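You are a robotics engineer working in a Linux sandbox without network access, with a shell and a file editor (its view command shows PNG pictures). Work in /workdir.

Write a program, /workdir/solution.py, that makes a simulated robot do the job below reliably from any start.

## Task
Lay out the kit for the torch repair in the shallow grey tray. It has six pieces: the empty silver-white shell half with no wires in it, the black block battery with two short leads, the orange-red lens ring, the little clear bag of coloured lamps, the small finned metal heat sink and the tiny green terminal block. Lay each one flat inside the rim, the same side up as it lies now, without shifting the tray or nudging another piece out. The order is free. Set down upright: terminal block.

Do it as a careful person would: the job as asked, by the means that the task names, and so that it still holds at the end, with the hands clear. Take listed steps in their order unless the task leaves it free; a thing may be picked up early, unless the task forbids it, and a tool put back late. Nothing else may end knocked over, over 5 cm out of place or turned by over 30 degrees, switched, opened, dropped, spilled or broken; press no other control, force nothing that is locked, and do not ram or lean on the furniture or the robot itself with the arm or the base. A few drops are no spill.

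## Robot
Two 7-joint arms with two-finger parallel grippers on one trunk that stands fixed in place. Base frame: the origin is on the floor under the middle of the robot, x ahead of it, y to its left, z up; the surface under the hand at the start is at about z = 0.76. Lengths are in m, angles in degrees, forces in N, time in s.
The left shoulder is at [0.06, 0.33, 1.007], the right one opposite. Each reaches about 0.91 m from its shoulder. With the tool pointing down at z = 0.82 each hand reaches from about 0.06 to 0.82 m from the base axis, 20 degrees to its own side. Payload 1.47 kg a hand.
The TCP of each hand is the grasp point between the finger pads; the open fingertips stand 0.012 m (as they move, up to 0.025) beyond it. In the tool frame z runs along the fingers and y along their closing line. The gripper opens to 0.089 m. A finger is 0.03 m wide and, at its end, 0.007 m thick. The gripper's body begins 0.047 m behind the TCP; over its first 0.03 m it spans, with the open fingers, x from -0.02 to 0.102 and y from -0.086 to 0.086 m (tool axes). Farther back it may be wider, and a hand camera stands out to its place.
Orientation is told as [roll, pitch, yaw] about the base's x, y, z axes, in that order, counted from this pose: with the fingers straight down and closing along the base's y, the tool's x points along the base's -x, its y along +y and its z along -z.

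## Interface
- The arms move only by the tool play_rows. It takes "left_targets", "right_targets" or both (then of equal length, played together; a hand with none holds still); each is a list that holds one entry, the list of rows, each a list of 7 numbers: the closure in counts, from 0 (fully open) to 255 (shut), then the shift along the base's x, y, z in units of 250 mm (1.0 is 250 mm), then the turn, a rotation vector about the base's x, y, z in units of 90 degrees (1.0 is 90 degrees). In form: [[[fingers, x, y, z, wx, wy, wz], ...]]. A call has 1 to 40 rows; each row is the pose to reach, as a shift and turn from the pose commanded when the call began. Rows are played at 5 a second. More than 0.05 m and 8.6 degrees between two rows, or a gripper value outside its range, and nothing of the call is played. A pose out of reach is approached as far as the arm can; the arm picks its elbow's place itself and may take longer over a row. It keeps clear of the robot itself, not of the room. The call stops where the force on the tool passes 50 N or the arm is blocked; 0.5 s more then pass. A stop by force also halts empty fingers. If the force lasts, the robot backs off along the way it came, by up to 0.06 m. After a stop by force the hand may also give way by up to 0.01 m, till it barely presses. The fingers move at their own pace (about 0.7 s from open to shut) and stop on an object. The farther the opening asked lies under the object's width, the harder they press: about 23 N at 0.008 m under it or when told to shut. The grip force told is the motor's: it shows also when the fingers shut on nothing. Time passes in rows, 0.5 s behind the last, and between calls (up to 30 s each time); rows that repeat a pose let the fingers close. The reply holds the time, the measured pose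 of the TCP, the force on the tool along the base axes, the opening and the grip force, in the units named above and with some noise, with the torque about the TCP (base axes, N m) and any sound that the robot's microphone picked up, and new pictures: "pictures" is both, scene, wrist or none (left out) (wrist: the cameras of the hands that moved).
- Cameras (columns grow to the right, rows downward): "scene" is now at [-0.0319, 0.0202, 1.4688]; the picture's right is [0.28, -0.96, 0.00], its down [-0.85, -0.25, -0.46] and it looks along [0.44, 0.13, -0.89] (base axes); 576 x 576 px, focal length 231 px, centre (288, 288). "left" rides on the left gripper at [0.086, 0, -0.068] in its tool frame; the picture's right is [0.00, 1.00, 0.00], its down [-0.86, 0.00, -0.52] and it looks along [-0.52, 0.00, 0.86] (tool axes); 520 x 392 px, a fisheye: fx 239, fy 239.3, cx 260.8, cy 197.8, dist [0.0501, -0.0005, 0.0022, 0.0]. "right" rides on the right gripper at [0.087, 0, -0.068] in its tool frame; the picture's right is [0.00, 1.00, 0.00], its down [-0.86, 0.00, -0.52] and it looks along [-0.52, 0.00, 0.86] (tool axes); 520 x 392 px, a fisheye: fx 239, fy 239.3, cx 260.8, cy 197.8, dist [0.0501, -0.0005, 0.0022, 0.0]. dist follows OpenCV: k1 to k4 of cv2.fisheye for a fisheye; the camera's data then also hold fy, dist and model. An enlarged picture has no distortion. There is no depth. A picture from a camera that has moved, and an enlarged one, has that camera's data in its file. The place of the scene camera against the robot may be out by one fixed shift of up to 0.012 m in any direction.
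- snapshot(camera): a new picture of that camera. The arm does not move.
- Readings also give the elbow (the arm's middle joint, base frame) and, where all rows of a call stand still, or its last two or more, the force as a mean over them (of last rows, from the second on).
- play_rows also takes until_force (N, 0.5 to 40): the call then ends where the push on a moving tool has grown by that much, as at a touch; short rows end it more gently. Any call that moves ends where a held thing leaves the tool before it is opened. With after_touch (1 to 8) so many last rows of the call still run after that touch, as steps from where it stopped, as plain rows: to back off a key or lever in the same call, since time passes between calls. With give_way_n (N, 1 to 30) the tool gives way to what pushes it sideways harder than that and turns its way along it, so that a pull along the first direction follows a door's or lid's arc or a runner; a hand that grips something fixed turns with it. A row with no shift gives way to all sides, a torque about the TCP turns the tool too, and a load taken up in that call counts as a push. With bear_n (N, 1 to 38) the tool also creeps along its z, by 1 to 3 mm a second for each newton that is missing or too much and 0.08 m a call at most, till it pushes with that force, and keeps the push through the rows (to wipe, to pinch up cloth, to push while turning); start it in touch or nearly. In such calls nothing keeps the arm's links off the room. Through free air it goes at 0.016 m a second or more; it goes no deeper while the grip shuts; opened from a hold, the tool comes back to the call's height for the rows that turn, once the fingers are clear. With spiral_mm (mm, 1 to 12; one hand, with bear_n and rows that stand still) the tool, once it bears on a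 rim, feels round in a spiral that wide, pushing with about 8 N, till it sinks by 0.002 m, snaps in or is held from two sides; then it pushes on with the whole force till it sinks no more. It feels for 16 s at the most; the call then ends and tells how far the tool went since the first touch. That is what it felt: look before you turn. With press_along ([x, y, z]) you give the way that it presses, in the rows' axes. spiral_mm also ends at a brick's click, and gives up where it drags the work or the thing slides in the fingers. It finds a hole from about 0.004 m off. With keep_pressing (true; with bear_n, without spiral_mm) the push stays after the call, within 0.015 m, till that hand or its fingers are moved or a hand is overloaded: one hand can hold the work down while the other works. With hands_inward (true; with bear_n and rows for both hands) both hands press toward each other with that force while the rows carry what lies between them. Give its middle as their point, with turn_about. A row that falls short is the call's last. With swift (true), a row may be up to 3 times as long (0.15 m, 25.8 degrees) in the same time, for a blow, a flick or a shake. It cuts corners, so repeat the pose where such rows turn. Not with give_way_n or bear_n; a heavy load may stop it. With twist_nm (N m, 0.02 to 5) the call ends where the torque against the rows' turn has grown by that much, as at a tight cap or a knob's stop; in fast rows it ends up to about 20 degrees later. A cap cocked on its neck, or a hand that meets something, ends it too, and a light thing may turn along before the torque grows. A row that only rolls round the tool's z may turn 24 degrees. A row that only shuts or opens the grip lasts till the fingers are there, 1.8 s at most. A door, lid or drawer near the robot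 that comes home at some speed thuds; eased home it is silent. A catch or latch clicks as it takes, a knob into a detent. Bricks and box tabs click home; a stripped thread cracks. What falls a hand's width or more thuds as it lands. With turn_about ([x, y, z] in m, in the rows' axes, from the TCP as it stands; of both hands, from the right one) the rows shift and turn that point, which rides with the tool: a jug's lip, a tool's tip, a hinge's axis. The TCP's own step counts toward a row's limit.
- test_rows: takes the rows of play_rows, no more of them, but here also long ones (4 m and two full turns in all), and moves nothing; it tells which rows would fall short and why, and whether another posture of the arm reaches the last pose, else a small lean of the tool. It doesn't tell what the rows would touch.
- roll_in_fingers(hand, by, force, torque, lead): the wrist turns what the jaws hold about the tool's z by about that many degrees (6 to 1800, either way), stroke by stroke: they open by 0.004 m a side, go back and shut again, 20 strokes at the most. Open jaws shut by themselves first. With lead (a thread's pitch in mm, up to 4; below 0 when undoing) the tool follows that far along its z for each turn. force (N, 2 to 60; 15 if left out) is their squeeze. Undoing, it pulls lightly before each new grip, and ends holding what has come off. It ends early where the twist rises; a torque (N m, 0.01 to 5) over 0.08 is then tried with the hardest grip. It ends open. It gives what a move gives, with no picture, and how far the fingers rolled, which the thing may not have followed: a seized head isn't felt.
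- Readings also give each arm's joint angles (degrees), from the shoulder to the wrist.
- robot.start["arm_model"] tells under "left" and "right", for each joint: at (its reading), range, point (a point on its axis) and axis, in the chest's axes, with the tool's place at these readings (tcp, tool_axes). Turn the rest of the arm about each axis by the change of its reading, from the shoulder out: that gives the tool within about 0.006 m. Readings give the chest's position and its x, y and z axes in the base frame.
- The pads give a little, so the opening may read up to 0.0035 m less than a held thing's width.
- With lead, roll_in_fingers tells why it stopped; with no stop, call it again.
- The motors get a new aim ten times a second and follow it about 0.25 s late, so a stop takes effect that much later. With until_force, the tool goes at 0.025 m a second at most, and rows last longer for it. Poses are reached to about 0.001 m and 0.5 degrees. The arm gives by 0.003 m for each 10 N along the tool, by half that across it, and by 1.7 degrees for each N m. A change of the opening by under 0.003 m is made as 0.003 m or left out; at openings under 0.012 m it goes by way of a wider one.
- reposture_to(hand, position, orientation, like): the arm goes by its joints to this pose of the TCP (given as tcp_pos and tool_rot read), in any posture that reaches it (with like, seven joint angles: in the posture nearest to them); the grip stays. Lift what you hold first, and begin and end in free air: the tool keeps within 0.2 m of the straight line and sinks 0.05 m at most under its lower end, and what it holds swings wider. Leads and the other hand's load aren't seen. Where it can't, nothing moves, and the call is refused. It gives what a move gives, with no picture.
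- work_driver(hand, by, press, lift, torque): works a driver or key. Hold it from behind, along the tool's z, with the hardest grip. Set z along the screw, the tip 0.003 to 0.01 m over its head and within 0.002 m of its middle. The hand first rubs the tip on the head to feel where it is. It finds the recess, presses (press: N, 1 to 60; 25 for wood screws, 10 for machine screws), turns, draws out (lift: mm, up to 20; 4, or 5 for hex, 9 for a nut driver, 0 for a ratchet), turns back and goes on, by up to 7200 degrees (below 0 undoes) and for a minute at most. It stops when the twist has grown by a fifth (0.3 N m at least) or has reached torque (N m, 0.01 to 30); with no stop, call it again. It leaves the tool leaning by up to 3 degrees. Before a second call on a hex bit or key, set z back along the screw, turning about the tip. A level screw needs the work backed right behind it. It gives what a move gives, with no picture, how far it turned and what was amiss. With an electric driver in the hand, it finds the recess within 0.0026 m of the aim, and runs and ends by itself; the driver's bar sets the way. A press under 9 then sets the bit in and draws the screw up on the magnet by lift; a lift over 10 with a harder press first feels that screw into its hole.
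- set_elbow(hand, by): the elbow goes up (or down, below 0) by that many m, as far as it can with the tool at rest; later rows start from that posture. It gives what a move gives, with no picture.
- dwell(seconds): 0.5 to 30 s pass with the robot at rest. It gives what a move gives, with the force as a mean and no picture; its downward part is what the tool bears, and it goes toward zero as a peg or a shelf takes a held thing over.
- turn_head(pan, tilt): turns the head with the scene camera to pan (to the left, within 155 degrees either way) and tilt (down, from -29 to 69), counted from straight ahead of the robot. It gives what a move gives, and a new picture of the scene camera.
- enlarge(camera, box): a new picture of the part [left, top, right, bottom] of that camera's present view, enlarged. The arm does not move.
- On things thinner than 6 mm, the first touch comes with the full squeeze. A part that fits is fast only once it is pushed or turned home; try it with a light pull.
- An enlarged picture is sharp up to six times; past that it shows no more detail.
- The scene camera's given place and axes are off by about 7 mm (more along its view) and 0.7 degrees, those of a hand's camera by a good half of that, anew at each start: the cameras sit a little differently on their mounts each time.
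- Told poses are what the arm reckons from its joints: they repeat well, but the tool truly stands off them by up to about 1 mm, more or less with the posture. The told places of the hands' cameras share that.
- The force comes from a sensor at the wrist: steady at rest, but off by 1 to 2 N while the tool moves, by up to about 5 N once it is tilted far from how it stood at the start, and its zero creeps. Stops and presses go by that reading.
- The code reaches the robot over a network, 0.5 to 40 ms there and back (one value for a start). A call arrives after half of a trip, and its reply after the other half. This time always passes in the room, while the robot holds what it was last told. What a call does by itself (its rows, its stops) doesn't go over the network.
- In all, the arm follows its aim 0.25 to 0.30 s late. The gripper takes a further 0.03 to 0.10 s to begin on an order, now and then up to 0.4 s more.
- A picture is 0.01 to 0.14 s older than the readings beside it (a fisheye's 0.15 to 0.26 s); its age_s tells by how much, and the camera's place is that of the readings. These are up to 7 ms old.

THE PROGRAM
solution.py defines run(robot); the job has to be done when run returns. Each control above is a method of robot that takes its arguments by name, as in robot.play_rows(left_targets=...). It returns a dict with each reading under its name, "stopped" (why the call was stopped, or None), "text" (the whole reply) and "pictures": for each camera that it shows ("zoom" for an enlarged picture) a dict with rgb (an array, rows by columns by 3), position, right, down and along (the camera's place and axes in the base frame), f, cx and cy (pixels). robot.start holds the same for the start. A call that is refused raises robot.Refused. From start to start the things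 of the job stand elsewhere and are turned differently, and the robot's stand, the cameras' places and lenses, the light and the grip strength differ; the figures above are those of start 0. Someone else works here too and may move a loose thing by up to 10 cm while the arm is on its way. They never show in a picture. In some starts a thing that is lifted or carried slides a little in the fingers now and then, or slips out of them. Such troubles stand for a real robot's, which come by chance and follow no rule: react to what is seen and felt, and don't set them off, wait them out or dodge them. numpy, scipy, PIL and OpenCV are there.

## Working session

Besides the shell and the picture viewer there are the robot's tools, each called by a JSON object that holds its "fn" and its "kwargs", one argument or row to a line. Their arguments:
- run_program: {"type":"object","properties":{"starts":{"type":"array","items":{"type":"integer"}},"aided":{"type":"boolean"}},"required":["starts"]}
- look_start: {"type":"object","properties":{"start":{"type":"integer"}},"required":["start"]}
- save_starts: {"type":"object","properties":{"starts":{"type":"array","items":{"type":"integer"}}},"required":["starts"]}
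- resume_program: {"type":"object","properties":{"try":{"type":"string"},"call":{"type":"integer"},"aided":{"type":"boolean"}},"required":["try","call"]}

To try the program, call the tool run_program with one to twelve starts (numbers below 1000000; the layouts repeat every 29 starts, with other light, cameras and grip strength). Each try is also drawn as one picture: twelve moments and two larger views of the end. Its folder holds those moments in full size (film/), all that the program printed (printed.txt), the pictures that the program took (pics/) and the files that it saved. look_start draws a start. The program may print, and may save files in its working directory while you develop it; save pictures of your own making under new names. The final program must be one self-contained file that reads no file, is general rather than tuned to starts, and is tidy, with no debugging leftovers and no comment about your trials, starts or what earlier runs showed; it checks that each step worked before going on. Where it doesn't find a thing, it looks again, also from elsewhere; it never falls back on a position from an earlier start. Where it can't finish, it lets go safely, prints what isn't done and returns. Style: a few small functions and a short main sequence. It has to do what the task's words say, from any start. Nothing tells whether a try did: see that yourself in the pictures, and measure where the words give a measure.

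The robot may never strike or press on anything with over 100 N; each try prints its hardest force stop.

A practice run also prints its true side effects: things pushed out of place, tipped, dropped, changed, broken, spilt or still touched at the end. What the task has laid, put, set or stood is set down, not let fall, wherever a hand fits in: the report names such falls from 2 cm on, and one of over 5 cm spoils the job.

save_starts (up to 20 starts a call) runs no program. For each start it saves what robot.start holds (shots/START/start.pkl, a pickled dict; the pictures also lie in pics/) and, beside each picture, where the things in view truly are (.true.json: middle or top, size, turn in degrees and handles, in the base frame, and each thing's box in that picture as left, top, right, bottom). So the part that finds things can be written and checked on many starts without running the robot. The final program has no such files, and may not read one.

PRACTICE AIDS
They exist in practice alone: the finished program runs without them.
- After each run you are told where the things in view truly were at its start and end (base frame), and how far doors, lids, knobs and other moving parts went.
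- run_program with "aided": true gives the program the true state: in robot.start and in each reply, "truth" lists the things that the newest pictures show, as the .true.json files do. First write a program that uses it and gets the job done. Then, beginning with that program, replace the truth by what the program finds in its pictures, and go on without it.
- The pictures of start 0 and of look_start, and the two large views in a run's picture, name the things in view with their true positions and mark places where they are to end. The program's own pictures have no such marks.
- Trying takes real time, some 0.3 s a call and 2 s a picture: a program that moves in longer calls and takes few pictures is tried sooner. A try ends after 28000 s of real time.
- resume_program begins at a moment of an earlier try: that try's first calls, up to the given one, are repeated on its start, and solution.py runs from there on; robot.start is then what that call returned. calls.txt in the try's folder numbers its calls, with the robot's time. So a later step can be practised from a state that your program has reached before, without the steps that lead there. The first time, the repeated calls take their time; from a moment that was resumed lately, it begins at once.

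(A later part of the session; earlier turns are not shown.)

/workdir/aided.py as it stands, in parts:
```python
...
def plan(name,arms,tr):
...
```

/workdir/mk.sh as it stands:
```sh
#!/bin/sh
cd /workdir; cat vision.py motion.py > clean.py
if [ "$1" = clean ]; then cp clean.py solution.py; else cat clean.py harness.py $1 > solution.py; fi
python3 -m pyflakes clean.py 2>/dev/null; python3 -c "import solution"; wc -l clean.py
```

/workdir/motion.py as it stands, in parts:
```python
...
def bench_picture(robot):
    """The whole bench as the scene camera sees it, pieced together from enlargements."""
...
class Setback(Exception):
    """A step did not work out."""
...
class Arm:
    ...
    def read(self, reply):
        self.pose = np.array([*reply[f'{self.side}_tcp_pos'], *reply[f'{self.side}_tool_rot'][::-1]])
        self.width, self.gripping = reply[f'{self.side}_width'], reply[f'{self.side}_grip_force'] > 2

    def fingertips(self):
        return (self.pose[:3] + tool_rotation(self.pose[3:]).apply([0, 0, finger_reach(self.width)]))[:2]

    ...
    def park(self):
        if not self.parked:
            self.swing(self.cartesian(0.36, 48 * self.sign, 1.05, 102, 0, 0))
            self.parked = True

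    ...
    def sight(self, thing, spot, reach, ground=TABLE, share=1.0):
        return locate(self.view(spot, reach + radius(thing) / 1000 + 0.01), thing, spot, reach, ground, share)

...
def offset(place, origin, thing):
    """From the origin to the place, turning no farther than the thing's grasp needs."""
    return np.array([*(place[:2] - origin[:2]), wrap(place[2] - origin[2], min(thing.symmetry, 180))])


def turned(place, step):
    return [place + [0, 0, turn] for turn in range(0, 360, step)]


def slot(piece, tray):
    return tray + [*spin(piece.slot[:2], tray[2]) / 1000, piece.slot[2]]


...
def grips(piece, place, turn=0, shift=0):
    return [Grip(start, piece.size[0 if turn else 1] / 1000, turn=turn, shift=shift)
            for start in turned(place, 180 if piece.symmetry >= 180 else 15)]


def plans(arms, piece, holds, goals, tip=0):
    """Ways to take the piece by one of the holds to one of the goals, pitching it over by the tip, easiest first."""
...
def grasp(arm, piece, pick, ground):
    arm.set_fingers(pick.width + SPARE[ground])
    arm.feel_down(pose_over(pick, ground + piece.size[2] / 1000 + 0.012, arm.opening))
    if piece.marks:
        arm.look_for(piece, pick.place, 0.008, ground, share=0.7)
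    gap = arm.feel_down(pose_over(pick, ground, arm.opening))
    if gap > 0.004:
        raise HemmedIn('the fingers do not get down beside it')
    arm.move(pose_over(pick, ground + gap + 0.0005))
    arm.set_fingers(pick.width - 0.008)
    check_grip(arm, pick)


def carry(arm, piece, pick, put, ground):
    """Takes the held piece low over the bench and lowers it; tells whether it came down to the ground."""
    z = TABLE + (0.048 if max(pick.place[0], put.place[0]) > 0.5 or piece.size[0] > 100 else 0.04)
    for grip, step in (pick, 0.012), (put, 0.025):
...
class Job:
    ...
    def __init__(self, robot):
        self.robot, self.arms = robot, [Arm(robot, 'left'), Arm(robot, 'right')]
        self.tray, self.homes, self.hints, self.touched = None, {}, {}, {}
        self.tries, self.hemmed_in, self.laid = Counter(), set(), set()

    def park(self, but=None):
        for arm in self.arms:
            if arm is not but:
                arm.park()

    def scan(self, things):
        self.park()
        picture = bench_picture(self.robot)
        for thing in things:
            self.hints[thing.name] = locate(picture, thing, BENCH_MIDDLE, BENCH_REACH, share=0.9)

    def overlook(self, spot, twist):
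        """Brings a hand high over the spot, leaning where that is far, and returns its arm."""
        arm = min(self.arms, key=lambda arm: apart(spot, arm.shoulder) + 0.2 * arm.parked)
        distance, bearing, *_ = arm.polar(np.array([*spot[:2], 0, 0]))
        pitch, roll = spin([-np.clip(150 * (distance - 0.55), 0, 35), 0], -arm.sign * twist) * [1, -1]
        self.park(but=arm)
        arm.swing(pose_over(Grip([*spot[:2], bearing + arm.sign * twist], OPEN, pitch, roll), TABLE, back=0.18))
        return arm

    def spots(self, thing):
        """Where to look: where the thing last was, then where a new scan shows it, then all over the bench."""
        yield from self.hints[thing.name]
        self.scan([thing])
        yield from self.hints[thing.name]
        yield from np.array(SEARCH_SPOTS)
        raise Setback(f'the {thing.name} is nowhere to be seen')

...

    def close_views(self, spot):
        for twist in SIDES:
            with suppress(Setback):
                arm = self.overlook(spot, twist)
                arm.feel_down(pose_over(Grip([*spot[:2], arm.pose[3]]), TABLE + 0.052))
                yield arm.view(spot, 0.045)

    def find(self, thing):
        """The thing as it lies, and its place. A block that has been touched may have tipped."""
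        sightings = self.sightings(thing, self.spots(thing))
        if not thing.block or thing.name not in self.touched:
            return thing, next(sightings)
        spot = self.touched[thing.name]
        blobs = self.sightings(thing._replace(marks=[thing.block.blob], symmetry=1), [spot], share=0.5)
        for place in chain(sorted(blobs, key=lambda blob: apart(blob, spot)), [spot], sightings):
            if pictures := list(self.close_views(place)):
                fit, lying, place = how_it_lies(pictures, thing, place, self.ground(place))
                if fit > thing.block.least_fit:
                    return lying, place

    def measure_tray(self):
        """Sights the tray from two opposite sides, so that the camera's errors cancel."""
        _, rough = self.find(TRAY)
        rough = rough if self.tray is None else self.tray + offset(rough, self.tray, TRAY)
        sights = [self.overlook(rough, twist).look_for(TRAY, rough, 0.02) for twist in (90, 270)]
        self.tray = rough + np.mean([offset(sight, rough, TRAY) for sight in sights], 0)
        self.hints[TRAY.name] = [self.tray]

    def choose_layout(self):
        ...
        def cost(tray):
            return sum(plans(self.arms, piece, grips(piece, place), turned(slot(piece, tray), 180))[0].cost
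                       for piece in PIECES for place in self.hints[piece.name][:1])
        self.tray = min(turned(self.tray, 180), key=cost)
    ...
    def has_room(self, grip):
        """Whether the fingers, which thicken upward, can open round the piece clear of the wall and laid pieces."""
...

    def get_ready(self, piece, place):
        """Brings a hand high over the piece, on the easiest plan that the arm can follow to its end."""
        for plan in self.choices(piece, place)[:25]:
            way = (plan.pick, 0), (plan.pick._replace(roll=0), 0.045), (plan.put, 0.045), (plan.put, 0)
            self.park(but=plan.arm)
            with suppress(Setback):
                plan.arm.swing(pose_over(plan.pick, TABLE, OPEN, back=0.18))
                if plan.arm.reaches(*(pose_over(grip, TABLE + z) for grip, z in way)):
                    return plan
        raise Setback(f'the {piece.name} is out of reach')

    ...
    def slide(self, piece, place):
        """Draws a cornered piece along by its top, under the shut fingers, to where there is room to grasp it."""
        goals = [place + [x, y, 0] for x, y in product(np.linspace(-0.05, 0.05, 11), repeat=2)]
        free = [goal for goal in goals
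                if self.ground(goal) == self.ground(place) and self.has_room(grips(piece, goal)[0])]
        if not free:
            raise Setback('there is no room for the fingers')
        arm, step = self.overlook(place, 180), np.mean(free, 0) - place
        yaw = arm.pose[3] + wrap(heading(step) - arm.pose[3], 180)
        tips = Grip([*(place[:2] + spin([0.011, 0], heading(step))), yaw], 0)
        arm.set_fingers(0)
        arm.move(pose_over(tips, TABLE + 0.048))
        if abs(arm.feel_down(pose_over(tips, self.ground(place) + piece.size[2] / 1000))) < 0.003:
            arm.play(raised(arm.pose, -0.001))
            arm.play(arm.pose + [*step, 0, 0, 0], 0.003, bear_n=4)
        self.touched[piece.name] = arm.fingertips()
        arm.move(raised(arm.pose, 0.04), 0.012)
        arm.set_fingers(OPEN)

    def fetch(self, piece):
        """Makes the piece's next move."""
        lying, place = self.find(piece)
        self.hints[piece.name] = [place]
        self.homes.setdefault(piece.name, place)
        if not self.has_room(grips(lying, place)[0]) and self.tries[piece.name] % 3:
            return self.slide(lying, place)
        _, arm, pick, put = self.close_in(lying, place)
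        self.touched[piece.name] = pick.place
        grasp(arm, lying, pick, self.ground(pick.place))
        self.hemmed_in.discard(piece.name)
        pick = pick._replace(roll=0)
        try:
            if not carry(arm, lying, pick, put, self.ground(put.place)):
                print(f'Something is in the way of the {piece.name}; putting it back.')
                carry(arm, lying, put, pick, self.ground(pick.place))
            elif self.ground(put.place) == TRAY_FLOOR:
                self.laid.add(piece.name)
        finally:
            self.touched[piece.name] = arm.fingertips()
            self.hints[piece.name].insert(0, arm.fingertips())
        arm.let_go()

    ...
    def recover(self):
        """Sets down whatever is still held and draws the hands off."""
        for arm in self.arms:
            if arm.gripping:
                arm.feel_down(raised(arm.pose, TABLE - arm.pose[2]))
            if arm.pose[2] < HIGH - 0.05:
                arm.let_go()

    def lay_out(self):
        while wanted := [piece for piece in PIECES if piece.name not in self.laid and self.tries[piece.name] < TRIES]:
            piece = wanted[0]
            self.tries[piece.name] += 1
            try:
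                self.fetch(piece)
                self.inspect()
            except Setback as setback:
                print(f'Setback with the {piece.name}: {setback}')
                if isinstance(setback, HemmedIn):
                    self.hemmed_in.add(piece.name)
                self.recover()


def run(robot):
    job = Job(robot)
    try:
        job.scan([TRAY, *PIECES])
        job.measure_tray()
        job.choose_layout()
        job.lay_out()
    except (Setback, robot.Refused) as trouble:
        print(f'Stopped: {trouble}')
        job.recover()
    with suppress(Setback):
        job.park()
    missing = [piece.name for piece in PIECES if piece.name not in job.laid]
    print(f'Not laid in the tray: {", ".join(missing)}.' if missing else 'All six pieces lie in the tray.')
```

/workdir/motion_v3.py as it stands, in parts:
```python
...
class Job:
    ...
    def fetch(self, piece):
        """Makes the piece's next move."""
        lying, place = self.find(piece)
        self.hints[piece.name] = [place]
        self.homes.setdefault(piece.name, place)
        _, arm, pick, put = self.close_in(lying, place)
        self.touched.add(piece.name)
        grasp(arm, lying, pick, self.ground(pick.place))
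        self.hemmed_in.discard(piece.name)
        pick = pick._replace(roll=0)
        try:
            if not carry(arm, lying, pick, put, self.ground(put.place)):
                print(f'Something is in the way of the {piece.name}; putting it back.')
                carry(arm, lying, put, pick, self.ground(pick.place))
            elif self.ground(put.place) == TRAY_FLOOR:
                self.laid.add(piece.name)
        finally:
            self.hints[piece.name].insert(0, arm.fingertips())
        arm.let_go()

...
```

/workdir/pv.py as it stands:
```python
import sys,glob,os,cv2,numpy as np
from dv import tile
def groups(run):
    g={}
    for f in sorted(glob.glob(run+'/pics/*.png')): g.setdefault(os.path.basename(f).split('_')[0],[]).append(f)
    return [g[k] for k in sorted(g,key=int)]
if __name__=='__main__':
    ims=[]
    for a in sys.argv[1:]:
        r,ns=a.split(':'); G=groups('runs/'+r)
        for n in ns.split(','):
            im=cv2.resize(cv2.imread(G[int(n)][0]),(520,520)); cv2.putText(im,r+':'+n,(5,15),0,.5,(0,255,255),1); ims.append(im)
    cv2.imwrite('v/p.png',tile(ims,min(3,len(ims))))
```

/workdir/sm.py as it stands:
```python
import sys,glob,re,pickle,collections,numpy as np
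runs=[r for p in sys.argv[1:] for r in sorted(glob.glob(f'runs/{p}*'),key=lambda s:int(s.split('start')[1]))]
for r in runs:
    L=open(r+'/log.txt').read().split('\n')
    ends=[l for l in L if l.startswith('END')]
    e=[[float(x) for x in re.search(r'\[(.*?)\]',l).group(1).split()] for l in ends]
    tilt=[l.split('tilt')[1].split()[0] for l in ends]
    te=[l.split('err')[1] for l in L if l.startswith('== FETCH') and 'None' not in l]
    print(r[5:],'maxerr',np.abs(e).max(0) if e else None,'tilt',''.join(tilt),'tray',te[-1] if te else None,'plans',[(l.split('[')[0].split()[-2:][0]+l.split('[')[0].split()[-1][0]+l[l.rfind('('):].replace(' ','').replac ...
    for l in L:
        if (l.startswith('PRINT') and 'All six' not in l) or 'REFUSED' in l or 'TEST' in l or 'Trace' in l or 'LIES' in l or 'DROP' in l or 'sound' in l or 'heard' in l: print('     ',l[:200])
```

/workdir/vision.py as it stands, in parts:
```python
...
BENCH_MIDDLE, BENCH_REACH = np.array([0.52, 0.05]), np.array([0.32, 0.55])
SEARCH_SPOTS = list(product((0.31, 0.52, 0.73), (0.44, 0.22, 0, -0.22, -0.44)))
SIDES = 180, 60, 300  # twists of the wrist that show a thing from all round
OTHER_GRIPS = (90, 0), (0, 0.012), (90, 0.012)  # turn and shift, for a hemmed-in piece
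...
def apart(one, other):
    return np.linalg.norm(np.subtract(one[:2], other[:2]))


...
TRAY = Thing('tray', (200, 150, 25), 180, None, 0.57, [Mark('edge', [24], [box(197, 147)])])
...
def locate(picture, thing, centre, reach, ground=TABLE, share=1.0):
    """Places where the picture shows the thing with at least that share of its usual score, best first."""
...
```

View /workdir/v/p.png

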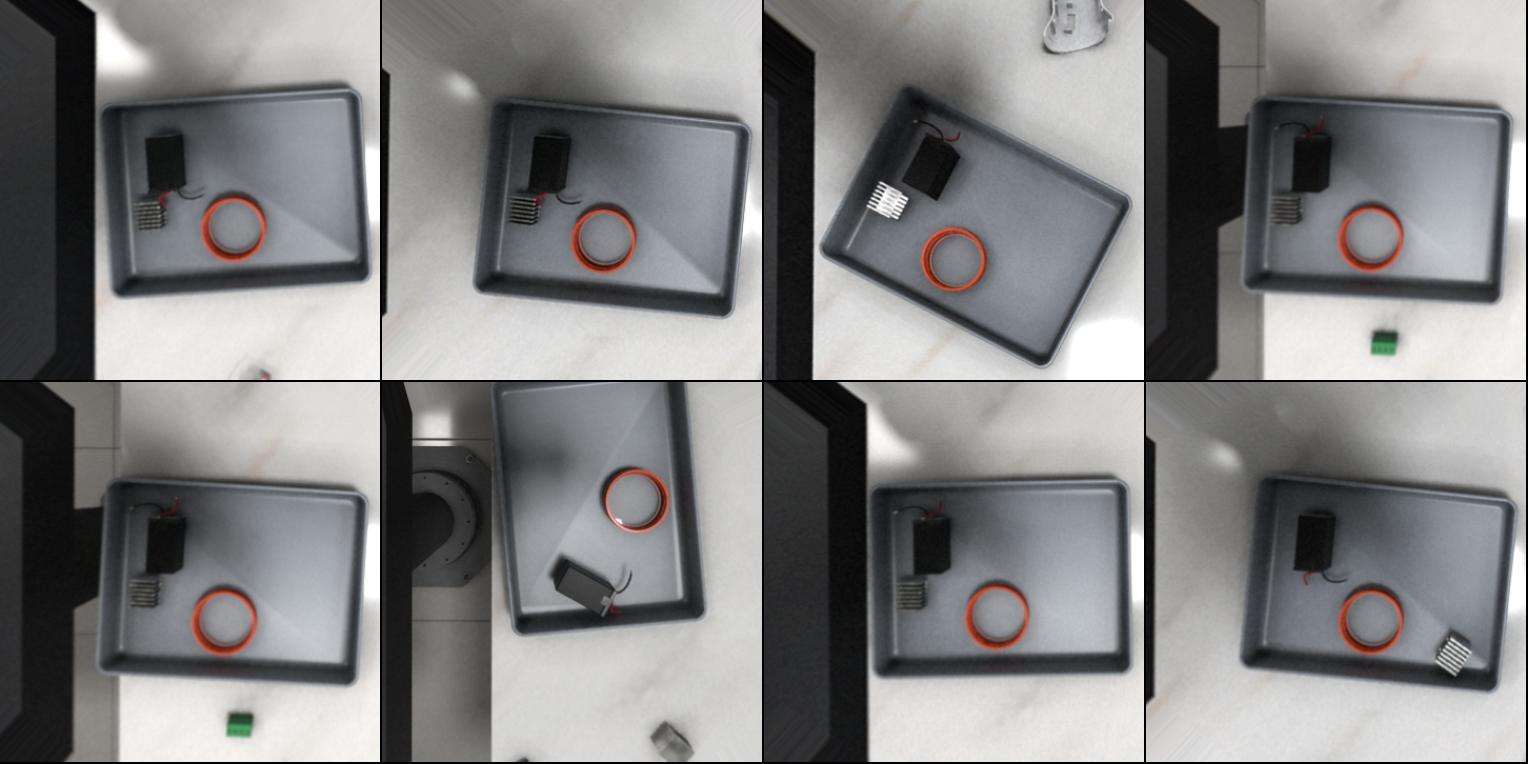

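```bash
cd /workdir && time python3 w14.py "[dict(k=45,lo=.3,t=.55,w=.15),dict(k=60,lo=.3,t=.55,w=.15),dict(k=60,lo=.4,t=.6,w=.2),dict(k=45,lo=.4,t=.65,w=.2),dict(k=80,lo=.4,t=.55,w=.15)]"
```

```text
Counter({'hover': 88, 'hi': 50, 'hi-tray': 41, 'hover-tray': 34, 'inspect': 28, 'neg': 19})
{'k': 45, 'lo': 0.3, 't': 0.55, 'w': 0.15}
   hi [0.79, 0.79, 0.79, 0.79, 0.8, 0.8, 0.8, 0.8] med 0.85 012_start6:35 err90 [2.8 2.4 3.8]
   hi-tray [0, 0.39, 0.45, 0.54, 0.6, 0.78, 0.79, 0.81] med 0.89 024_start0:124 err90 [3.2 3.2 3. ]
   hover [0.8, 0.82, 0.83, 0.85, 0.86, 0.86, 0.86, 0.86] med 0.89 012_start24:41 err90 [1.4 1.7 2.5]
   hover-tray [0.2, 0.25, 0.25, 0.29, 0.36, 0.45, 0.48, 0.64] med 0.85 019_start25:640 err90 [3.2 2.5 3.3]
   inspect [0.78, 0.79, 0.81, 0.83, 0.83, 0.85, 0.85, 0.85] med 0.89 015_start19:41 err90 [2.  2.5 2.5]
   neg [(0.73, '025_start27:197'), (0.64, '025_start27:183'), (0.62, '025_start27:193'), (0.54, '015_start15:45'), (0.53, '025_start27:171')]
{'k': 60, 'lo': 0.3, 't': 0.55, 'w': 0.15}
   hi [0.8, 0.8, 0.8, 0.81, 0.81, 0.82, 0.82, 0.83] med 0.88 018_start22:35 err90 [2.8 2.4 3.3]
   hi-tray [0, 0.39, 0.45, 0.54, 0.57, 0.8, 0.81, 0.81] med 0.87 024_start0:124 err90 [3.7 3.1 2.5]
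   hover [0.77, 0.8, 0.8, 0.83, 0.85, 0.86, 0.86, 0.86] med 0.88 012_start24:41 err90 [1.5 1.7 2.3]
   hover-tray [0.2, 0.29, 0.3, 0.31, 0.39, 0.48, 0.5, 0.65] med 0.84 019_start25:640 err90 [3.2 2.4 3.5]
   inspect [0.77, 0.77, 0.77, 0.82, 0.83, 0.83, 0.83, 0.85] med 0.89 015_start19:41 err90 [2.2 2.6 2.5]
   neg [(0.73, '025_start27:197'), (0.64, '025_start27:183'), (0.61, '025_start27:193'), (0.55, '025_start27:177'), (0.54, '015_start15:45')]
{'k': 60, 'lo': 0.4, 't': 0.6, 'w': 0.2}
   hi [0.82, 0.82, 0.82, 0.83, 0.83, 0.83, 0.84, 0.84] med 0.88 012_start8:33 err90 [2.7 2.2 3.3]
   hi-tray [0, 0.38, 0.49, 0.55, 0.58, 0.78, 0.78, 0.78] med 0.86 024_start0:124 err90 [3.7 3.2 3. ]
   hover [0.73, 0.75, 0.76, 0.77, 0.81, 0.81, 0.82, 0.83] med 0.88 012_start24:41 err90 [1.4 1.7 2.5]
   hover-tray [0.28, 0.37, 0.37, 0.37, 0.47, 0.54, 0.55, 0.62] med 0.82 019_start25:640 err90 [2.9 2.2 3.5]
   inspect [0.74, 0.75, 0.76, 0.8, 0.8, 0.8, 0.81, 0.82] med 0.88 018_start13:41 err90 [2.1 2.6 2.5]
   neg [(0.72, '025_start27:197'), (0.64, '025_start27:183'), (0.6, '025_start27:193'), (0.55, '025_start27:177'), (0.55, '025_start27:171')]
{'k': 45, 'lo': 0.4, 't': 0.65, 'w': 0.2}
   hi [0.8, 0.84, 0.84, 0.84, 0.85, 0.85, 0.86, 0.86] med 0.9 023_start31:80 err90 [2.5 2.1 2.8]
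   hi-tray [0, 0.35, 0.53, 0.55, 0.67, 0.72, 0.76, 0.78] med 0.87 024_start0:124 err90 [4.  2.6 3. ]
   hover [0.69, 0.74, 0.75, 0.77, 0.79, 0.8, 0.81, 0.81] med 0.87 012_start24:41 err90 [1.5 1.7 2.5]
   hover-tray [0.42, 0.47, 0.48, 0.51, 0.62, 0.63, 0.65, 0.68] med 0.79 019_start25:640 err90 [2.9 2.3 3.7]
   inspect [0.73, 0.74, 0.76, 0.76, 0.79, 0.81, 0.82, 0.83] med 0.88 023_start33:64 err90 [2.1 2.5 2.7]
   neg [(0.72, '025_start27:197'), (0.65, '025_start27:183'), (0.6, '025_start27:193'), (0.6, '025_start0:93'), (0.58, '025_start27:171')]
{'k': 80, 'lo': 0.4, 't': 0.55, 'w': 0.15}
   hi [0.8, 0.8, 0.8, 0.81, 0.81, 0.82, 0.82, 0.83] med 0.88 018_start22:35 err90 [2.8 2.2 3.2]
   hi-tray [0, 0.39, 0.51, 0.56, 0.57, 0.79, 0.8, 0.81] med 0.88 024_start0:124 err90 [3.4 3.1 3. ]
   hover [0.75, 0.76, 0.77, 0.81, 0.82, 0.83, 0.83, 0.83] med 0.88 021_start28:89 err90 [1.6 1.8 2.2]
   hover-tray [0.41, 0.49, 0.56, 0.67, 0.69, 0.69, 0.69, 0.71] med 0.82 019_start25:640 err90 [2.7 2.3 3.5]
   inspect [0.74, 0.76, 0.77, 0.8, 0.81, 0.82, 0.82, 0.83] med 0.88 018_start13:41 err90 [2.1 2.6 2.5]
   neg [(0.73, '025_start27:197'), (0.64, '025_start27:183'), (0.61, '025_start27:193'), (0.56, '025_start27:177'), (0.55, '025_start27:171')]
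real	0m57.400s
user	1m49.180s
sys	0m3.022s
```

```bash
cd /workdir && python3 - <<'EOF'
m=open('motion.py').read()
def rep(s,a,b):
    assert s.count(a)==1,(s.count(a),a); return s.replace(a,b)
m=rep(m,"""        self.tray, self.homes, self.hints, self.touched = None, {}, {}, {}
        self.tries, self.hemmed_in, self.laid = Counter(), set(), set()""","""        self.tray, self.homes, self.last, self.tries = None, {}, {}, Counter()
        self.touched, self.hemmed_in, self.laid = set(), set(), set()""")
a=m.index("    def scan(self"); b=m.index("    def overlook(")
m=m[:a]+'''    def scan(self):
        self.park()
        return bench_picture(self.robot)

    def survey(self):
        picture = self.scan()
        for thing in TRAY, *PIECES:
            if places := locate(picture, thing, BENCH_MIDDLE, BENCH_REACH, share=0.9):
                self.last[thing.name] = places[0]

'''+m[b:]
a=m.index("    def spots(self"); b=m.index("    def close_views(")
m=m[:a]+'''    def outlooks(self, thing):
        """Spots and sides to look from: where the thing last was, where a new scan shows it, all over the bench."""
        sides = np.roll(SIDES, -self.tries[thing.name])
        if thing.name in self.last:
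            yield from product([self.last[thing.name]], sides)
        yield from product(locate(self.scan(), thing, BENCH_MIDDLE, BENCH_REACH, share=0.9), sides[:2])
        yield from product(np.array(SEARCH_SPOTS), sides[:1])
        raise Setback(f'the {thing.name} is nowhere to be seen')

    def sightings(self, thing, outlooks, share=1.0):
        for spot, twist in outlooks:
            with suppress(Setback):
                yield from self.overlook(spot, twist).sight(thing, spot, 0.115, share=share)

'''+m[b:]
a=m.index("        sightings = self.sightings(thing, self.spots"); b=m.index("            if pictures := list(")
m=m[:a]+'''        sightings = self.sightings(thing, self.outlooks(thing))
        if not thing.block or thing.name not in self.touched:
            return thing, next(sightings)
        spot, twist = next(self.outlooks(thing))
        blobs = self.sightings(thing._replace(marks=[thing.block.blob], symmetry=1), [(spot, twist)], share=0.5)
        for place in chain(sorted(blobs, key=lambda blob: apart(blob, spot)), [spot], sightings):
'''+m[b:]
m=rep(m,"""        self.tray = rough + np.mean([offset(sight, rough, TRAY) for sight in sights], 0)
        self.hints[TRAY.name] = [self.tray]
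""","""        self.tray = self.last[TRAY.name] = rough + np.mean([offset(sight, rough, TRAY) for sight in sights], 0)
""")
m=rep(m,"""            return sum(plans(self.arms, piece, grips(piece, place), turned(slot(piece, tray), 180))[0].cost
                       for piece in PIECES for place in self.hints[piece.name][:1])""","""            return sum(plans(self.arms, piece, grips(piece, self.last[piece.name]), turned(slot(piece, tray), 180))
                       [0].cost for piece in PIECES if piece.name in self.last)""")
a=m.index("        if piece.marks:\n            usual"); b=m.index("    def get_ready(")
m=m[:a]+'''        if piece.marks:
            ways = plans(self.arms, piece, grips(piece, place), turned(slot(piece, self.tray), 180))
        else:
            ways = plans(self.arms, piece, grips(piece, place, shift=0.009)[:1], cleared, tip=60)
        if piece.name in self.hemmed_in or not any(self.has_room(plan.pick) for plan in ways):
            others = [grip for other in OTHER_GRIPS for grip in grips(piece, place, *other) if self.has_room(grip)]
            if not others:
                raise Setback('there is no room for the fingers')
            ways = plans(self.arms, piece, [others[self.tries[piece.name] % len(others)]], cleared)
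        return sorted((plan for plan in ways if self.has_room(plan.pick)),
                      key=lambda plan: plan.cost + (0 if self.has_room(plan.put) else 20))

'''+m[b:]
m=rep(m,"np.linspace(-0.05, 0.05, 11)","np.linspace(-0.04, 0.04, 9)")
m=rep(m,"bear_n=4","bear_n=2")
m=rep(m,"        self.touched[piece.name] = arm.fingertips()\n        arm.move","        self.touched.add(piece.name)\n        self.last[piece.name] = arm.fingertips()\n        arm.move")
m=rep(m,"        self.hints[piece.name] = [place]\n","        self.last[piece.name] = place\n")
m=rep(m,"        if not self.has_room(grips(lying, place)[0]) and self.tries[piece.name] % 3:","        if not any(map(self.has_room, grips(lying, place))) and self.tries[piece.name] % 3 < 2:")
m=rep(m,"        self.touched[piece.name] = pick.place\n","        self.touched.add(piece.name)\n")
m=rep(m,"            self.touched[piece.name] = arm.fingertips()\n            self.hints[piece.name].insert(0, arm.fingertips())\n","            self.last[piece.name] = arm.fingertips()\n")
m=rep(m,"""            self.tries[piece.name] += 1
            try:""","""            try:""")
m=rep(m,"""                self.recover()


def run""","""                self.recover()
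            self.tries[piece.name] += 1


def run""")
m=rep(m,"job.scan([TRAY, *PIECES])","job.survey()")
open('motion.py','w').write(m)
EOF
grep -n hints motion.py; ./mk.sh
```

```text
752 clean.py
```

{"fn": "run_program", "kwargs": {
  "starts": [27,42,33,31,46,50],
  "aided": true
}}

```text
start 27: the program ran to its end; ended at 247 s after 202 calls; force stops 0; side effects: none; picture: runs/026_start27/film.png
truly, at the start (base frame, m): lens ring middle [0.73, 0.037, 0.765], turned -90.0 degrees; parts tray top [0.327, 0.024, 0.764], turned -180.0 degrees; upper torch shell middle [0.261, 0.267, 0.771], turned -153.0 degrees; torch battery middle [0.44, -0.149, 0.77], turned 59.0 degrees; small parts bag middle [0.442, -0.344, 0.766], turned 12.0 degrees; used heat sink middle [0.237, -0.249, 0.766], turned -128.0 degrees; terminal block middle [0.454, -0.289, 0.766], turned 82.0 degrees; block battery middle [0.505, -0.279, 0.768], turned 82.0 degrees; phone middle [0.601, 0.236, 0.764], turned -78.0 degrees; red probe middle [0.562, -0.316, 0.765], turned 90.0 degrees; volume knob middle [0.558, 0.314, 0.771], turned to 70.0 degrees (shut 0.0, open 270.0); circuit board middle [0.605, -0.195, 0.767], turned -84.0 degrees; glass fuse middle [0.506, -0.36, 0.763], turned -75.0 degrees; red clip jaw middle [0.63, 0.121, 0.767], turned to -0.0 degrees (shut 0.0, open 14.0); bass knob middle [0.554, 0.333, 0.771], turned to -0.0 degrees (shut -135.0, open 135.0); stylus middle [0.52, -0.101, 0.764], turned 75.0 degrees
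truly, at the end (base frame, m): lens ring middle [0.322, -0.01, 0.769], turned -137.0 degrees; parts tray top [0.327, 0.024, 0.764], turned -180.0 degrees; upper torch shell middle [0.38, 0.028, 0.775], turned 89.0 degrees; torch battery middle [0.264, 0.057, 0.774], turned 90.0 degrees; small parts bag middle [0.325, 0.059, 0.77], turned 0.0 degrees; used heat sink middle [0.256, 0.011, 0.77], turned -90.0 degrees; terminal block middle [0.267, -0.025, 0.77], turned 90.0 degrees; torch tail cap middle [0.57, 0.52, 0.844], turned -90.0 degrees; pocket torch switch middle [0.555, 0.52, 0.802], slid to -0.0 (shut 0.0, open 0.006); pocket torch middle [0.57, 0.52, 0.798], turned -90.0 degrees; red probe lead middle [0.557, -0.498, 0.766]; cell tester sliding contact middle [0.59, 0.695, 0.79], slid to 0.0 (shut 0.0, open 0.012); cell tester middle [0.61, 0.655, 0.776], turned -90.0 degrees; rechargeable cell middle [0.555, 0.792, 0.771], turned -91.0 degrees; glass fuse middle [0.506, -0.36, 0.763], turned -75.0 degrees; screw jar lid middle [0.66, -0.82, 0.979], turned -90.0 degrees
truly, parts that move: volume knob turns from 0 (shut) to 270 (open) degrees: 70 at the start, 70 to 70 on the way, 70 at the end; red clip jaw turns from 0 (shut) to 14 (open) degrees: -0 at the start, -0 to -0 on the way, -0 at the end; bass knob turns from -135 (shut) to 135 (open) degrees: -0 at the start, -0 to -0 on the way, -0 at the end; pocket torch switch slides from 0 (shut) to 6 (open) mm: -0 at the start, -0 to -0 on the way, -0 at the end; cell tester sliding contact slides from 0 (shut) to 12 (open) mm: 0 at the start, 0 to 0 on the way, 0 at the end; multimeter dial turns from -60 (shut) to 60 (open) degrees: -60 at the start, -60 to -60 on the way, -60 at the end; torch slide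 switch slides from 0 (shut) to 4 (open) mm: 0 at the start, 0 to 0 on the way, 0 at the end; treble knob turns from -135 (shut) to 135 (open) degrees: 50 at the start, 50 to 50 on the way, 50 at the end
All six pieces lie in the tray.

start 42: the program ran to its end; ended at 280 s after 228 calls; force stops 0; side effects: none; picture: runs/026_start42/film.png
truly, at the start (base frame, m): lens ring middle [0.73, 0.037, 0.765], turned -90.0 degrees; parts tray top [0.403, 0.084, 0.764], turned -6.0 degrees; upper torch shell middle [0.287, 0.442, 0.771], turned 11.0 degrees; torch battery middle [0.368, -0.162, 0.77], turned -63.0 degrees; small parts bag middle [0.4, -0.321, 0.766], turned -76.0 degrees; used heat sink middle [0.346, -0.051, 0.766], turned 167.0 degrees; terminal block middle [0.228, -0.224, 0.766], turned 117.0 degrees; parts tray middle [0.403, 0.084, 0.772], turned -6.0 degrees; phone middle [0.601, 0.236, 0.764], turned -78.0 degrees; volume knob middle [0.558, 0.314, 0.771], turned to 70.0 degrees (shut 0.0, open 270.0); bass knob middle [0.554, 0.333, 0.771], turned to -0.0 degrees (shut -135.0, open 135.0); red clip jaw middle [0.63, 0.121, 0.767], turned to -0.0 degrees (shut 0.0, open 14.0); treble knob middle [0.549, 0.352, 0.771], turned to 50.0 degrees (shut -135.0, open 135.0); torch reflector middle [0.611, 0.043, 0.777], turned -58.0 degrees; amplifier middle [0.607, 0.345, 0.77], turned 102.0 degrees; yellow lamp wire middle [0.645, 0.053, 0.779]
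truly, at the end (base frame, m): lens ring middle [0.394, 0.051, 0.769], turned -137.0 degrees; parts tray top [0.403, 0.084, 0.764], turned -6.0 degrees; upper torch shell middle [0.461, 0.084, 0.775], turned -95.0 degrees; torch battery middle [0.359, 0.104, 0.774], turned -95.0 degrees; small parts bag middle [0.403, 0.12, 0.77], turned -5.0 degrees; used heat sink middle [0.33, 0.079, 0.77], turned -95.0 degrees; terminal block middle [0.338, 0.039, 0.77], turned 85.0 degrees; torch tail cap middle [0.57, 0.52, 0.844], turned -90.0 degrees; pocket torch switch middle [0.555, 0.52, 0.802], slid to -0.0 (shut 0.0, open 0.006); pocket torch middle [0.57, 0.52, 0.798], turned -90.0 degrees; red probe lead middle [0.557, -0.498, 0.766]; cell tester sliding contact middle [0.59, 0.695, 0.79], slid to 0.0 (shut 0.0, open 0.012); sponge middle [0.37, 0.9, 0.776]; cell tester middle [0.61, 0.655, 0.776], turned -90.0 degrees; rechargeable cell middle [0.555, 0.792, 0.771], turned -91.0 degrees; glass fuse middle [0.506, -0.36, 0.763], turned -75.0 degrees
truly, parts that move: volume knob turns from 0 (shut) to 270 (open) degrees: 70 at the start, 70 to 70 on the way, 70 at the end; bass knob turns from -135 (shut) to 135 (open) degrees: -0 at the start, -0 to -0 on the way, -0 at the end; red clip jaw turns from 0 (shut) to 14 (open) degrees: -0 at the start, -0 to -0 on the way, -0 at the end; treble knob turns from -135 (shut) to 135 (open) degrees: 50 at the start, 50 to 50 on the way, 50 at the end; pocket torch switch slides from 0 (shut) to 6 (open) mm: -0 at the start, -0 to -0 on the way, -0 at the end; cell tester sliding contact slides from 0 (shut) to 12 (open) mm: 0 at the start, 0 to 0 on the way, 0 at the end; phone power button slides from 0 (shut) to 0 (open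) mm: -0 at the start, -0 to -0 on the way, -0 at the end; torch slide switch slides from 0 (shut) to 4 (open) mm: 0 at the start, 0 to 0 on the way, 0 at the end
Setback with the shell half: the shell half is not where it was expected
All six pieces lie in the tray.

start 33: the program ran to its end; ended at 260 s after 202 calls; force stops 0; side effects: none; picture: runs/026_start33/film.png
truly, at the start (base frame, m): lens ring middle [0.73, 0.037, 0.765], turned -90.0 degrees; parts tray top [0.282, 0.102, 0.764], turned 179.0 degrees; upper torch shell middle [0.44, 0.494, 0.771], turned 115.0 degrees; torch battery middle [0.406, -0.184, 0.77], turned -139.0 degrees; small parts bag middle [0.248, -0.271, 0.766], turned -54.0 degrees; used heat sink middle [0.252, -0.123, 0.766], turned 84.0 degrees; terminal block middle [0.277, -0.212, 0.766], turned 131.0 degrees; volume knob middle [0.558, 0.314, 0.771], turned to 70.0 degrees (shut 0.0, open 270.0); phone middle [0.601, 0.236, 0.764], turned -78.0 degrees; bass knob middle [0.554, 0.333, 0.771], turned to -0.0 degrees (shut -135.0, open 135.0); treble knob middle [0.549, 0.352, 0.771], turned to 50.0 degrees (shut -135.0, open 135.0); amplifier middle [0.607, 0.345, 0.77], turned 102.0 degrees; red clip jaw middle [0.63, 0.121, 0.767], turned to -0.0 degrees (shut 0.0, open 14.0); block battery middle [0.505, -0.279, 0.768], turned 82.0 degrees; torch reflector middle [0.611, 0.043, 0.777], turned -58.0 degrees; stylus middle [0.52, -0.101, 0.764], turned 75.0 degrees
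truly, at the end (base frame, m): lens ring middle [0.275, 0.069, 0.769], turned -141.0 degrees; parts tray top [0.283, 0.102, 0.764], turned 179.0 degrees; upper torch shell middle [0.334, 0.105, 0.775], turned 88.0 degrees; torch battery middle [0.237, 0.123, 0.774], turned -91.0 degrees; small parts bag middle [0.28, 0.137, 0.77], turned -2.0 degrees; used heat sink middle [0.208, 0.093, 0.77], turned 89.0 degrees; terminal block middle [0.22, 0.055, 0.77], turned 89.0 degrees; torch tail cap middle [0.57, 0.52, 0.844], turned -90.0 degrees; pocket torch switch middle [0.555, 0.52, 0.802], slid to -0.0 (shut 0.0, open 0.006); pocket torch middle [0.57, 0.52, 0.798], turned -90.0 degrees; red probe lead middle [0.557, -0.498, 0.766]; cell tester sliding contact middle [0.59, 0.695, 0.79], slid to 0.0 (shut 0.0, open 0.012); sponge middle [0.37, 0.9, 0.776]; cell tester middle [0.61, 0.655, 0.776], turned -90.0 degrees; rechargeable cell middle [0.555, 0.792, 0.771], turned -91.0 degrees; glass fuse middle [0.506, -0.36, 0.763], turned -75.0 degrees
truly, parts that move: volume knob turns from 0 (shut) to 270 (open) degrees: 70 at the start, 70 to 70 on the way, 70 at the end; bass knob turns from -135 (shut) to 135 (open) degrees: -0 at the start, -0 to -0 on the way, -0 at the end; treble knob turns from -135 (shut) to 135 (open) degrees: 50 at the start, 50 to 50 on the way, 50 at the end; red clip jaw turns from 0 (shut) to 14 (open) degrees: -0 at the start, -0 to -0 on the way, -0 at the end; pocket torch switch slides from 0 (shut) to 6 (open) mm: -0 at the start, -0 to -0 on the way, -0 at the end; cell tester sliding contact slides from 0 (shut) to 12 (open) mm: 0 at the start, 0 to 0 on the way, 0 at the end; phone power button slides from 0 (shut) to 0 (open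) mm: -0 at the start, -0 to -0 on the way, -0 at the end; phone volume down button slides from 0 (shut) to 0 (open) mm: -0 at the start, -0 to -0 on the way, -0 at the end
All six pieces lie in the tray.

start 31: the program ran to its end; ended at 246 s after 200 calls; force stops 1, the hardest at 50 N; side effects: none; picture: runs/026_start31/film.png
truly, at the start (base frame, m): lens ring middle [0.73, -0.013, 0.765], turned -90.0 degrees; parts tray top [0.363, 0.044, 0.764], turned 7.0 degrees; upper torch shell middle [0.374, 0.442, 0.771], turned -165.0 degrees; torch battery middle [0.322, -0.154, 0.77], turned -146.0 degrees; small parts bag middle [0.413, -0.353, 0.766], turned 105.0 degrees; used heat sink middle [0.326, -0.394, 0.766], turned -42.0 degrees; terminal block middle [0.283, -0.39, 0.766], turned 159.0 degrees; parts tray middle [0.363, 0.044, 0.772], turned 7.0 degrees; block battery middle [0.505, -0.329, 0.768], turned 82.0 degrees; phone middle [0.601, 0.186, 0.764], turned -78.0 degrees; volume knob middle [0.558, 0.264, 0.771], turned to 70.0 degrees (shut 0.0, open 270.0); bass knob middle [0.554, 0.283, 0.771], turned to -0.0 degrees (shut -135.0, open 135.0); red clip jaw middle [0.63, 0.071, 0.767], turned to -0.0 degrees (shut 0.0, open 14.0); torch reflector middle [0.611, -0.007, 0.777], turned -58.0 degrees; treble knob middle [0.549, 0.302, 0.771], turned to 50.0 degrees (shut -135.0, open 135.0); stylus middle [0.52, -0.151, 0.764], turned 75.0 degrees
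truly, at the end (base frame, m): lens ring middle [0.361, 0.009, 0.769], turned -131.0 degrees; parts tray top [0.363, 0.044, 0.764], turned 7.0 degrees; upper torch shell middle [0.415, 0.055, 0.775], turned 97.0 degrees; torch battery middle [0.315, 0.058, 0.774], turned -82.0 degrees; small parts bag middle [0.354, 0.082, 0.77], turned -173.0 degrees; used heat sink middle [0.293, 0.023, 0.77], turned -82.0 degrees; terminal block middle [0.308, -0.011, 0.77], turned -83.0 degrees; torch tail cap middle [0.57, 0.47, 0.844], turned -90.0 degrees; pocket torch switch middle [0.555, 0.47, 0.802], slid to -0.0 (shut 0.0, open 0.006); sponge middle [0.37, 0.85, 0.776]; red probe lead middle [0.557, -0.548, 0.766]; cell tester sliding contact middle [0.59, 0.645, 0.79], slid to 0.0 (shut 0.0, open 0.012); pocket torch middle [0.57, 0.47, 0.798], turned -90.0 degrees; glass fuse middle [0.506, -0.41, 0.763], turned -75.0 degrees; rechargeable cell middle [0.555, 0.742, 0.771], turned -91.0 degrees; cell tester middle [0.61, 0.605, 0.776], turned -90.0 degrees
truly, parts that move: volume knob turns from 0 (shut) to 270 (open) degrees: 70 at the start, 70 to 70 on the way, 70 at the end; bass knob turns from -135 (shut) to 135 (open) degrees: -0 at the start, -0 to -0 on the way, -0 at the end; red clip jaw turns from 0 (shut) to 14 (open) degrees: -0 at the start, -0 to -0 on the way, -0 at the end; treble knob turns from -135 (shut) to 135 (open) degrees: 50 at the start, 50 to 50 on the way, 50 at the end; pocket torch switch slides from 0 (shut) to 6 (open) mm: -0 at the start, -0 to -0 on the way, -0 at the end; cell tester sliding contact slides from 0 (shut) to 12 (open) mm: 0 at the start, 0 to 0 on the way, 0 at the end; phone power button slides from 0 (shut) to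 0 (open) mm: -0 at the start, -0 to -0 on the way, -0 at the end; torch slide switch slides from 0 (shut) to 4 (open) mm: 0 at the start, 0 to 0 on the way, 0 at the end
All six pieces lie in the tray.

start 46: the program ran to its end; ended at 343 s after 260 calls; force stops 0; side effects: none; picture: runs/026_start46/film.png
truly, at the start (base frame, m): lens ring middle [0.73, 0.037, 0.765], turned -90.0 degrees; parts tray top [0.354, 0.108, 0.764], turned -27.0 degrees; upper torch shell middle [0.433, 0.311, 0.771], turned -91.0 degrees; torch battery middle [0.377, -0.167, 0.77], turned 45.0 degrees; small parts bag middle [0.332, -0.319, 0.766], turned -127.0 degrees; used heat sink middle [0.416, -0.098, 0.766], turned 22.0 degrees; terminal block middle [0.443, -0.244, 0.766], turned -19.0 degrees; volume knob middle [0.558, 0.314, 0.771], turned to 70.0 degrees (shut 0.0, open 270.0); phone middle [0.601, 0.236, 0.764], turned -78.0 degrees; bass knob middle [0.554, 0.333, 0.771], turned to -0.0 degrees (shut -135.0, open 135.0); stylus middle [0.52, -0.101, 0.764], turned 75.0 degrees; treble knob middle [0.549, 0.352, 0.771], turned to 50.0 degrees (shut -135.0, open 135.0); block battery middle [0.505, -0.279, 0.768], turned 82.0 degrees; red clip jaw middle [0.63, 0.121, 0.767], turned to -0.0 degrees (shut 0.0, open 14.0); parts tray middle [0.354, 0.108, 0.772], turned -27.0 degrees; amplifier middle [0.607, 0.345, 0.77], turned 102.0 degrees
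truly, at the end (base frame, m): lens ring middle [0.375, 0.135, 0.769], turned -162.0 degrees; parts tray top [0.352, 0.109, 0.764], turned -27.0 degrees; upper torch shell middle [0.306, 0.129, 0.775], turned -117.0 degrees; torch battery middle [0.387, 0.072, 0.774], turned 62.0 degrees; small parts bag middle [0.341, 0.075, 0.77], turned -28.0 degrees; used heat sink middle [0.424, 0.086, 0.77], turned 62.0 degrees; terminal block middle [0.431, 0.125, 0.77], turned 63.0 degrees; torch tail cap middle [0.57, 0.52, 0.844], turned -90.0 degrees; pocket torch switch middle [0.555, 0.52, 0.802], slid to -0.0 (shut 0.0, open 0.006); pocket torch middle [0.57, 0.52, 0.798], turned -90.0 degrees; red probe lead middle [0.557, -0.498, 0.766]; cell tester sliding contact middle [0.59, 0.695, 0.79], slid to 0.0 (shut 0.0, open 0.012); sponge middle [0.37, 0.9, 0.776]; cell tester middle [0.61, 0.655, 0.776], turned -90.0 degrees; rechargeable cell middle [0.555, 0.792, 0.771], turned -91.0 degrees; glass fuse middle [0.506, -0.36, 0.763], turned -75.0 degrees
truly, parts that move: volume knob turns from 0 (shut) to 270 (open) degrees: 70 at the start, 70 to 70 on the way, 70 at the end; bass knob turns from -135 (shut) to 135 (open) degrees: -0 at the start, -0 to -0 on the way, -0 at the end; treble knob turns from -135 (shut) to 135 (open) degrees: 50 at the start, 50 to 50 on the way, 50 at the end; red clip jaw turns from 0 (shut) to 14 (open) degrees: -0 at the start, -0 to -0 on the way, -0 at the end; pocket torch switch slides from 0 (shut) to 6 (open) mm: -0 at the start, -0 to -0 on the way, -0 at the end; cell tester sliding contact slides from 0 (shut) to 12 (open) mm: 0 at the start, 0 to 0 on the way, 0 at the end; phone power button slides from 0 (shut) to 0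 (open) mm: -0 at the start, -0 to -0 on the way, -0 at the end; torch slide switch slides from 0 (shut) to 4 (open) mm: 0 at the start, 0 to 0 on the way, 0 at the end
Setback with the heat sink: the heat sink is not where it was expected
Setback with the terminal block: stopped in row 5 (right hand): the held thing left the tool; the commanded pose is now the measured one
All six pieces lie in the tray.

start 50: the program ran to its end; ended at 403 s after 284 calls; force stops 0; side effects: none; picture: runs/026_start50/film.png
truly, at the start (base frame, m): lens ring middle [0.78, 0.087, 0.765], turned -90.0 degrees; parts tray top [0.36, 0.051, 0.764], turned 177.0 degrees; upper torch shell middle [0.491, 0.455, 0.771], turned -73.0 degrees; torch battery middle [0.378, -0.241, 0.77], turned 106.0 degrees; small parts bag middle [0.407, -0.126, 0.766], turned 164.0 degrees; used heat sink middle [0.409, -0.311, 0.766], turned 26.0 degrees; terminal block middle [0.363, -0.07, 0.766], turned -2.0 degrees; block battery middle [0.555, -0.229, 0.768], turned 82.0 degrees; red probe middle [0.612, -0.266, 0.765], turned 90.0 degrees; glass fuse middle [0.556, -0.31, 0.763], turned -75.0 degrees; black probe middle [0.662, -0.266, 0.766], turned 90.0 degrees; circuit board middle [0.655, -0.145, 0.767], turned -84.0 degrees; black probe lead middle [0.693, -0.366, 0.766]; phone middle [0.651, 0.286, 0.764], turned -78.0 degrees; red clip jaw middle [0.68, 0.171, 0.767], turned to -0.0 degrees (shut 0.0, open 14.0); volume knob middle [0.608, 0.364, 0.771], turned to 70.0 degrees (shut 0.0, open 270.0)
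truly, at the end (base frame, m): lens ring middle [0.353, 0.02, 0.769], turned -155.0 degrees; parts tray top [0.361, 0.051, 0.764], turned 177.0 degrees; upper torch shell middle [0.419, 0.055, 0.775], turned -93.0 degrees; torch battery middle [0.3, 0.088, 0.774], turned 86.0 degrees; small parts bag middle [0.36, 0.087, 0.77], turned 177.0 degrees; used heat sink middle [0.285, 0.043, 0.77], turned 86.0 degrees; terminal block middle [0.298, 0.004, 0.77], turned 87.0 degrees; torch tail cap middle [0.62, 0.57, 0.844], turned -90.0 degrees; pocket torch switch middle [0.605, 0.57, 0.802], slid to -0.0 (shut 0.0, open 0.006); pocket torch middle [0.62, 0.57, 0.798], turned -90.0 degrees; red probe lead middle [0.607, -0.448, 0.766]; screw jar lid middle [0.71, -0.77, 0.979], turned -90.0 degrees
truly, parts that move: red clip jaw turns from 0 (shut) to 14 (open) degrees: -0 at the start, -0 to -0 on the way, -0 at the end; volume knob turns from 0 (shut) to 270 (open) degrees: 70 at the start, 70 to 70 on the way, 70 at the end; pocket torch switch slides from 0 (shut) to 6 (open) mm: -0 at the start, -0 to -0 on the way, -0 at the end; phone power button slides from 0 (shut) to 0 (open) mm: -0 at the start, -0 to -0 on the way, -0 at the end; torch slide switch slides from 0 (shut) to 4 (open) mm: 0 at the start, 0 to 0 on the way, 0 at the end; small black clip jaw turns from 0 (shut) to 14 (open) degrees: -0 at the start, -0 to -0 on the way, -0 at the end; treble knob turns from -135 (shut) to 135 (open) degrees: 50 at the start, 50 to 50 on the way, 50 at the end; bass knob turns from -135 (shut) to 135 (open) degrees: -0 at the start, -0 to -0 on the way, -0 at the end
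The heat sink is not at its place in the tray.
All six pieces lie in the tray.
```

```bash
cd /workdir && python3 sm.py 026 | cut -c1-230
```

```text
026_start27 maxerr [2. 1. 1.] tilt 000000 tray  [ 0.2 -1.   0. ] plans ['42r(-10,6)', '35r', '34r', '42r', '53l(20,0)', '39l(-10,0)']
026_start31 maxerr [1.3 2.8 1. ] tilt 000000 tray  [-0.   0.3  0.2] plans ['39r', '36r(-5,0)', '32r', '40r', '54l(25,0)', '37l']
026_start33 maxerr [2.1 2.2 1. ] tilt 000000 tray  [-0.7  0.1 -0.3] plans ['32r(-5,0)', '33r', '37r', '55l', '52l(20,0)', '37l']
026_start42 maxerr [1.1 2.9 1. ] tilt 000000 tray  [0.2 0.  1.1] plans ['34l', '47r(15,-6)', '37r', '41r', '53l(20,0)', '36l', '36l']
      PRINT Setback with the shell half: the shell half is not where it was expected
026_start46 maxerr [3.  1.1 1. ] tilt 000000 tray  [ 2.5 -0.2 -0.6] plans ['36r', '37r', '42r', '42r', '33r', '37r', '55l(20,0)', '28l']
      PRINT Setback with the heat sink: the heat sink is not where it was expected
      PRINT Setback with the terminal block: stopped in row 5 (right hand): the held thing left the tool; the commanded pose is now the measured one
         LIES pic43 terminal block 3 fit 0.62 [20 10 13] up truth 0 [0.76, 0.773] spot off [ 2. -2.] err [0. 0.] yaw 174.0 -6.0
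026_start50 maxerr [2.5 3.  1. ] tilt 000000 tray  [-0.4  0.5 -0.3] plans ['35r', '31r', '25l', '38r', '35r', '57l(25,0)', '41l']
      PRINT The heat sink is not at its place in the tray.
         LIES pic45 heat sink 3 fit 0.40 [13. 20. 22.] tipped truth 0 [0.764, 0.777] spot off [-58. -46.] err [-58. -46.] yaw 90.0 88.0
         LIES pic51 heat sink 3 fit 0.91 [20 22 13] up truth 0 [0.764, 0.777] spot off [-0. -0.] err [1. 1.] yaw 0.0 88.0
```

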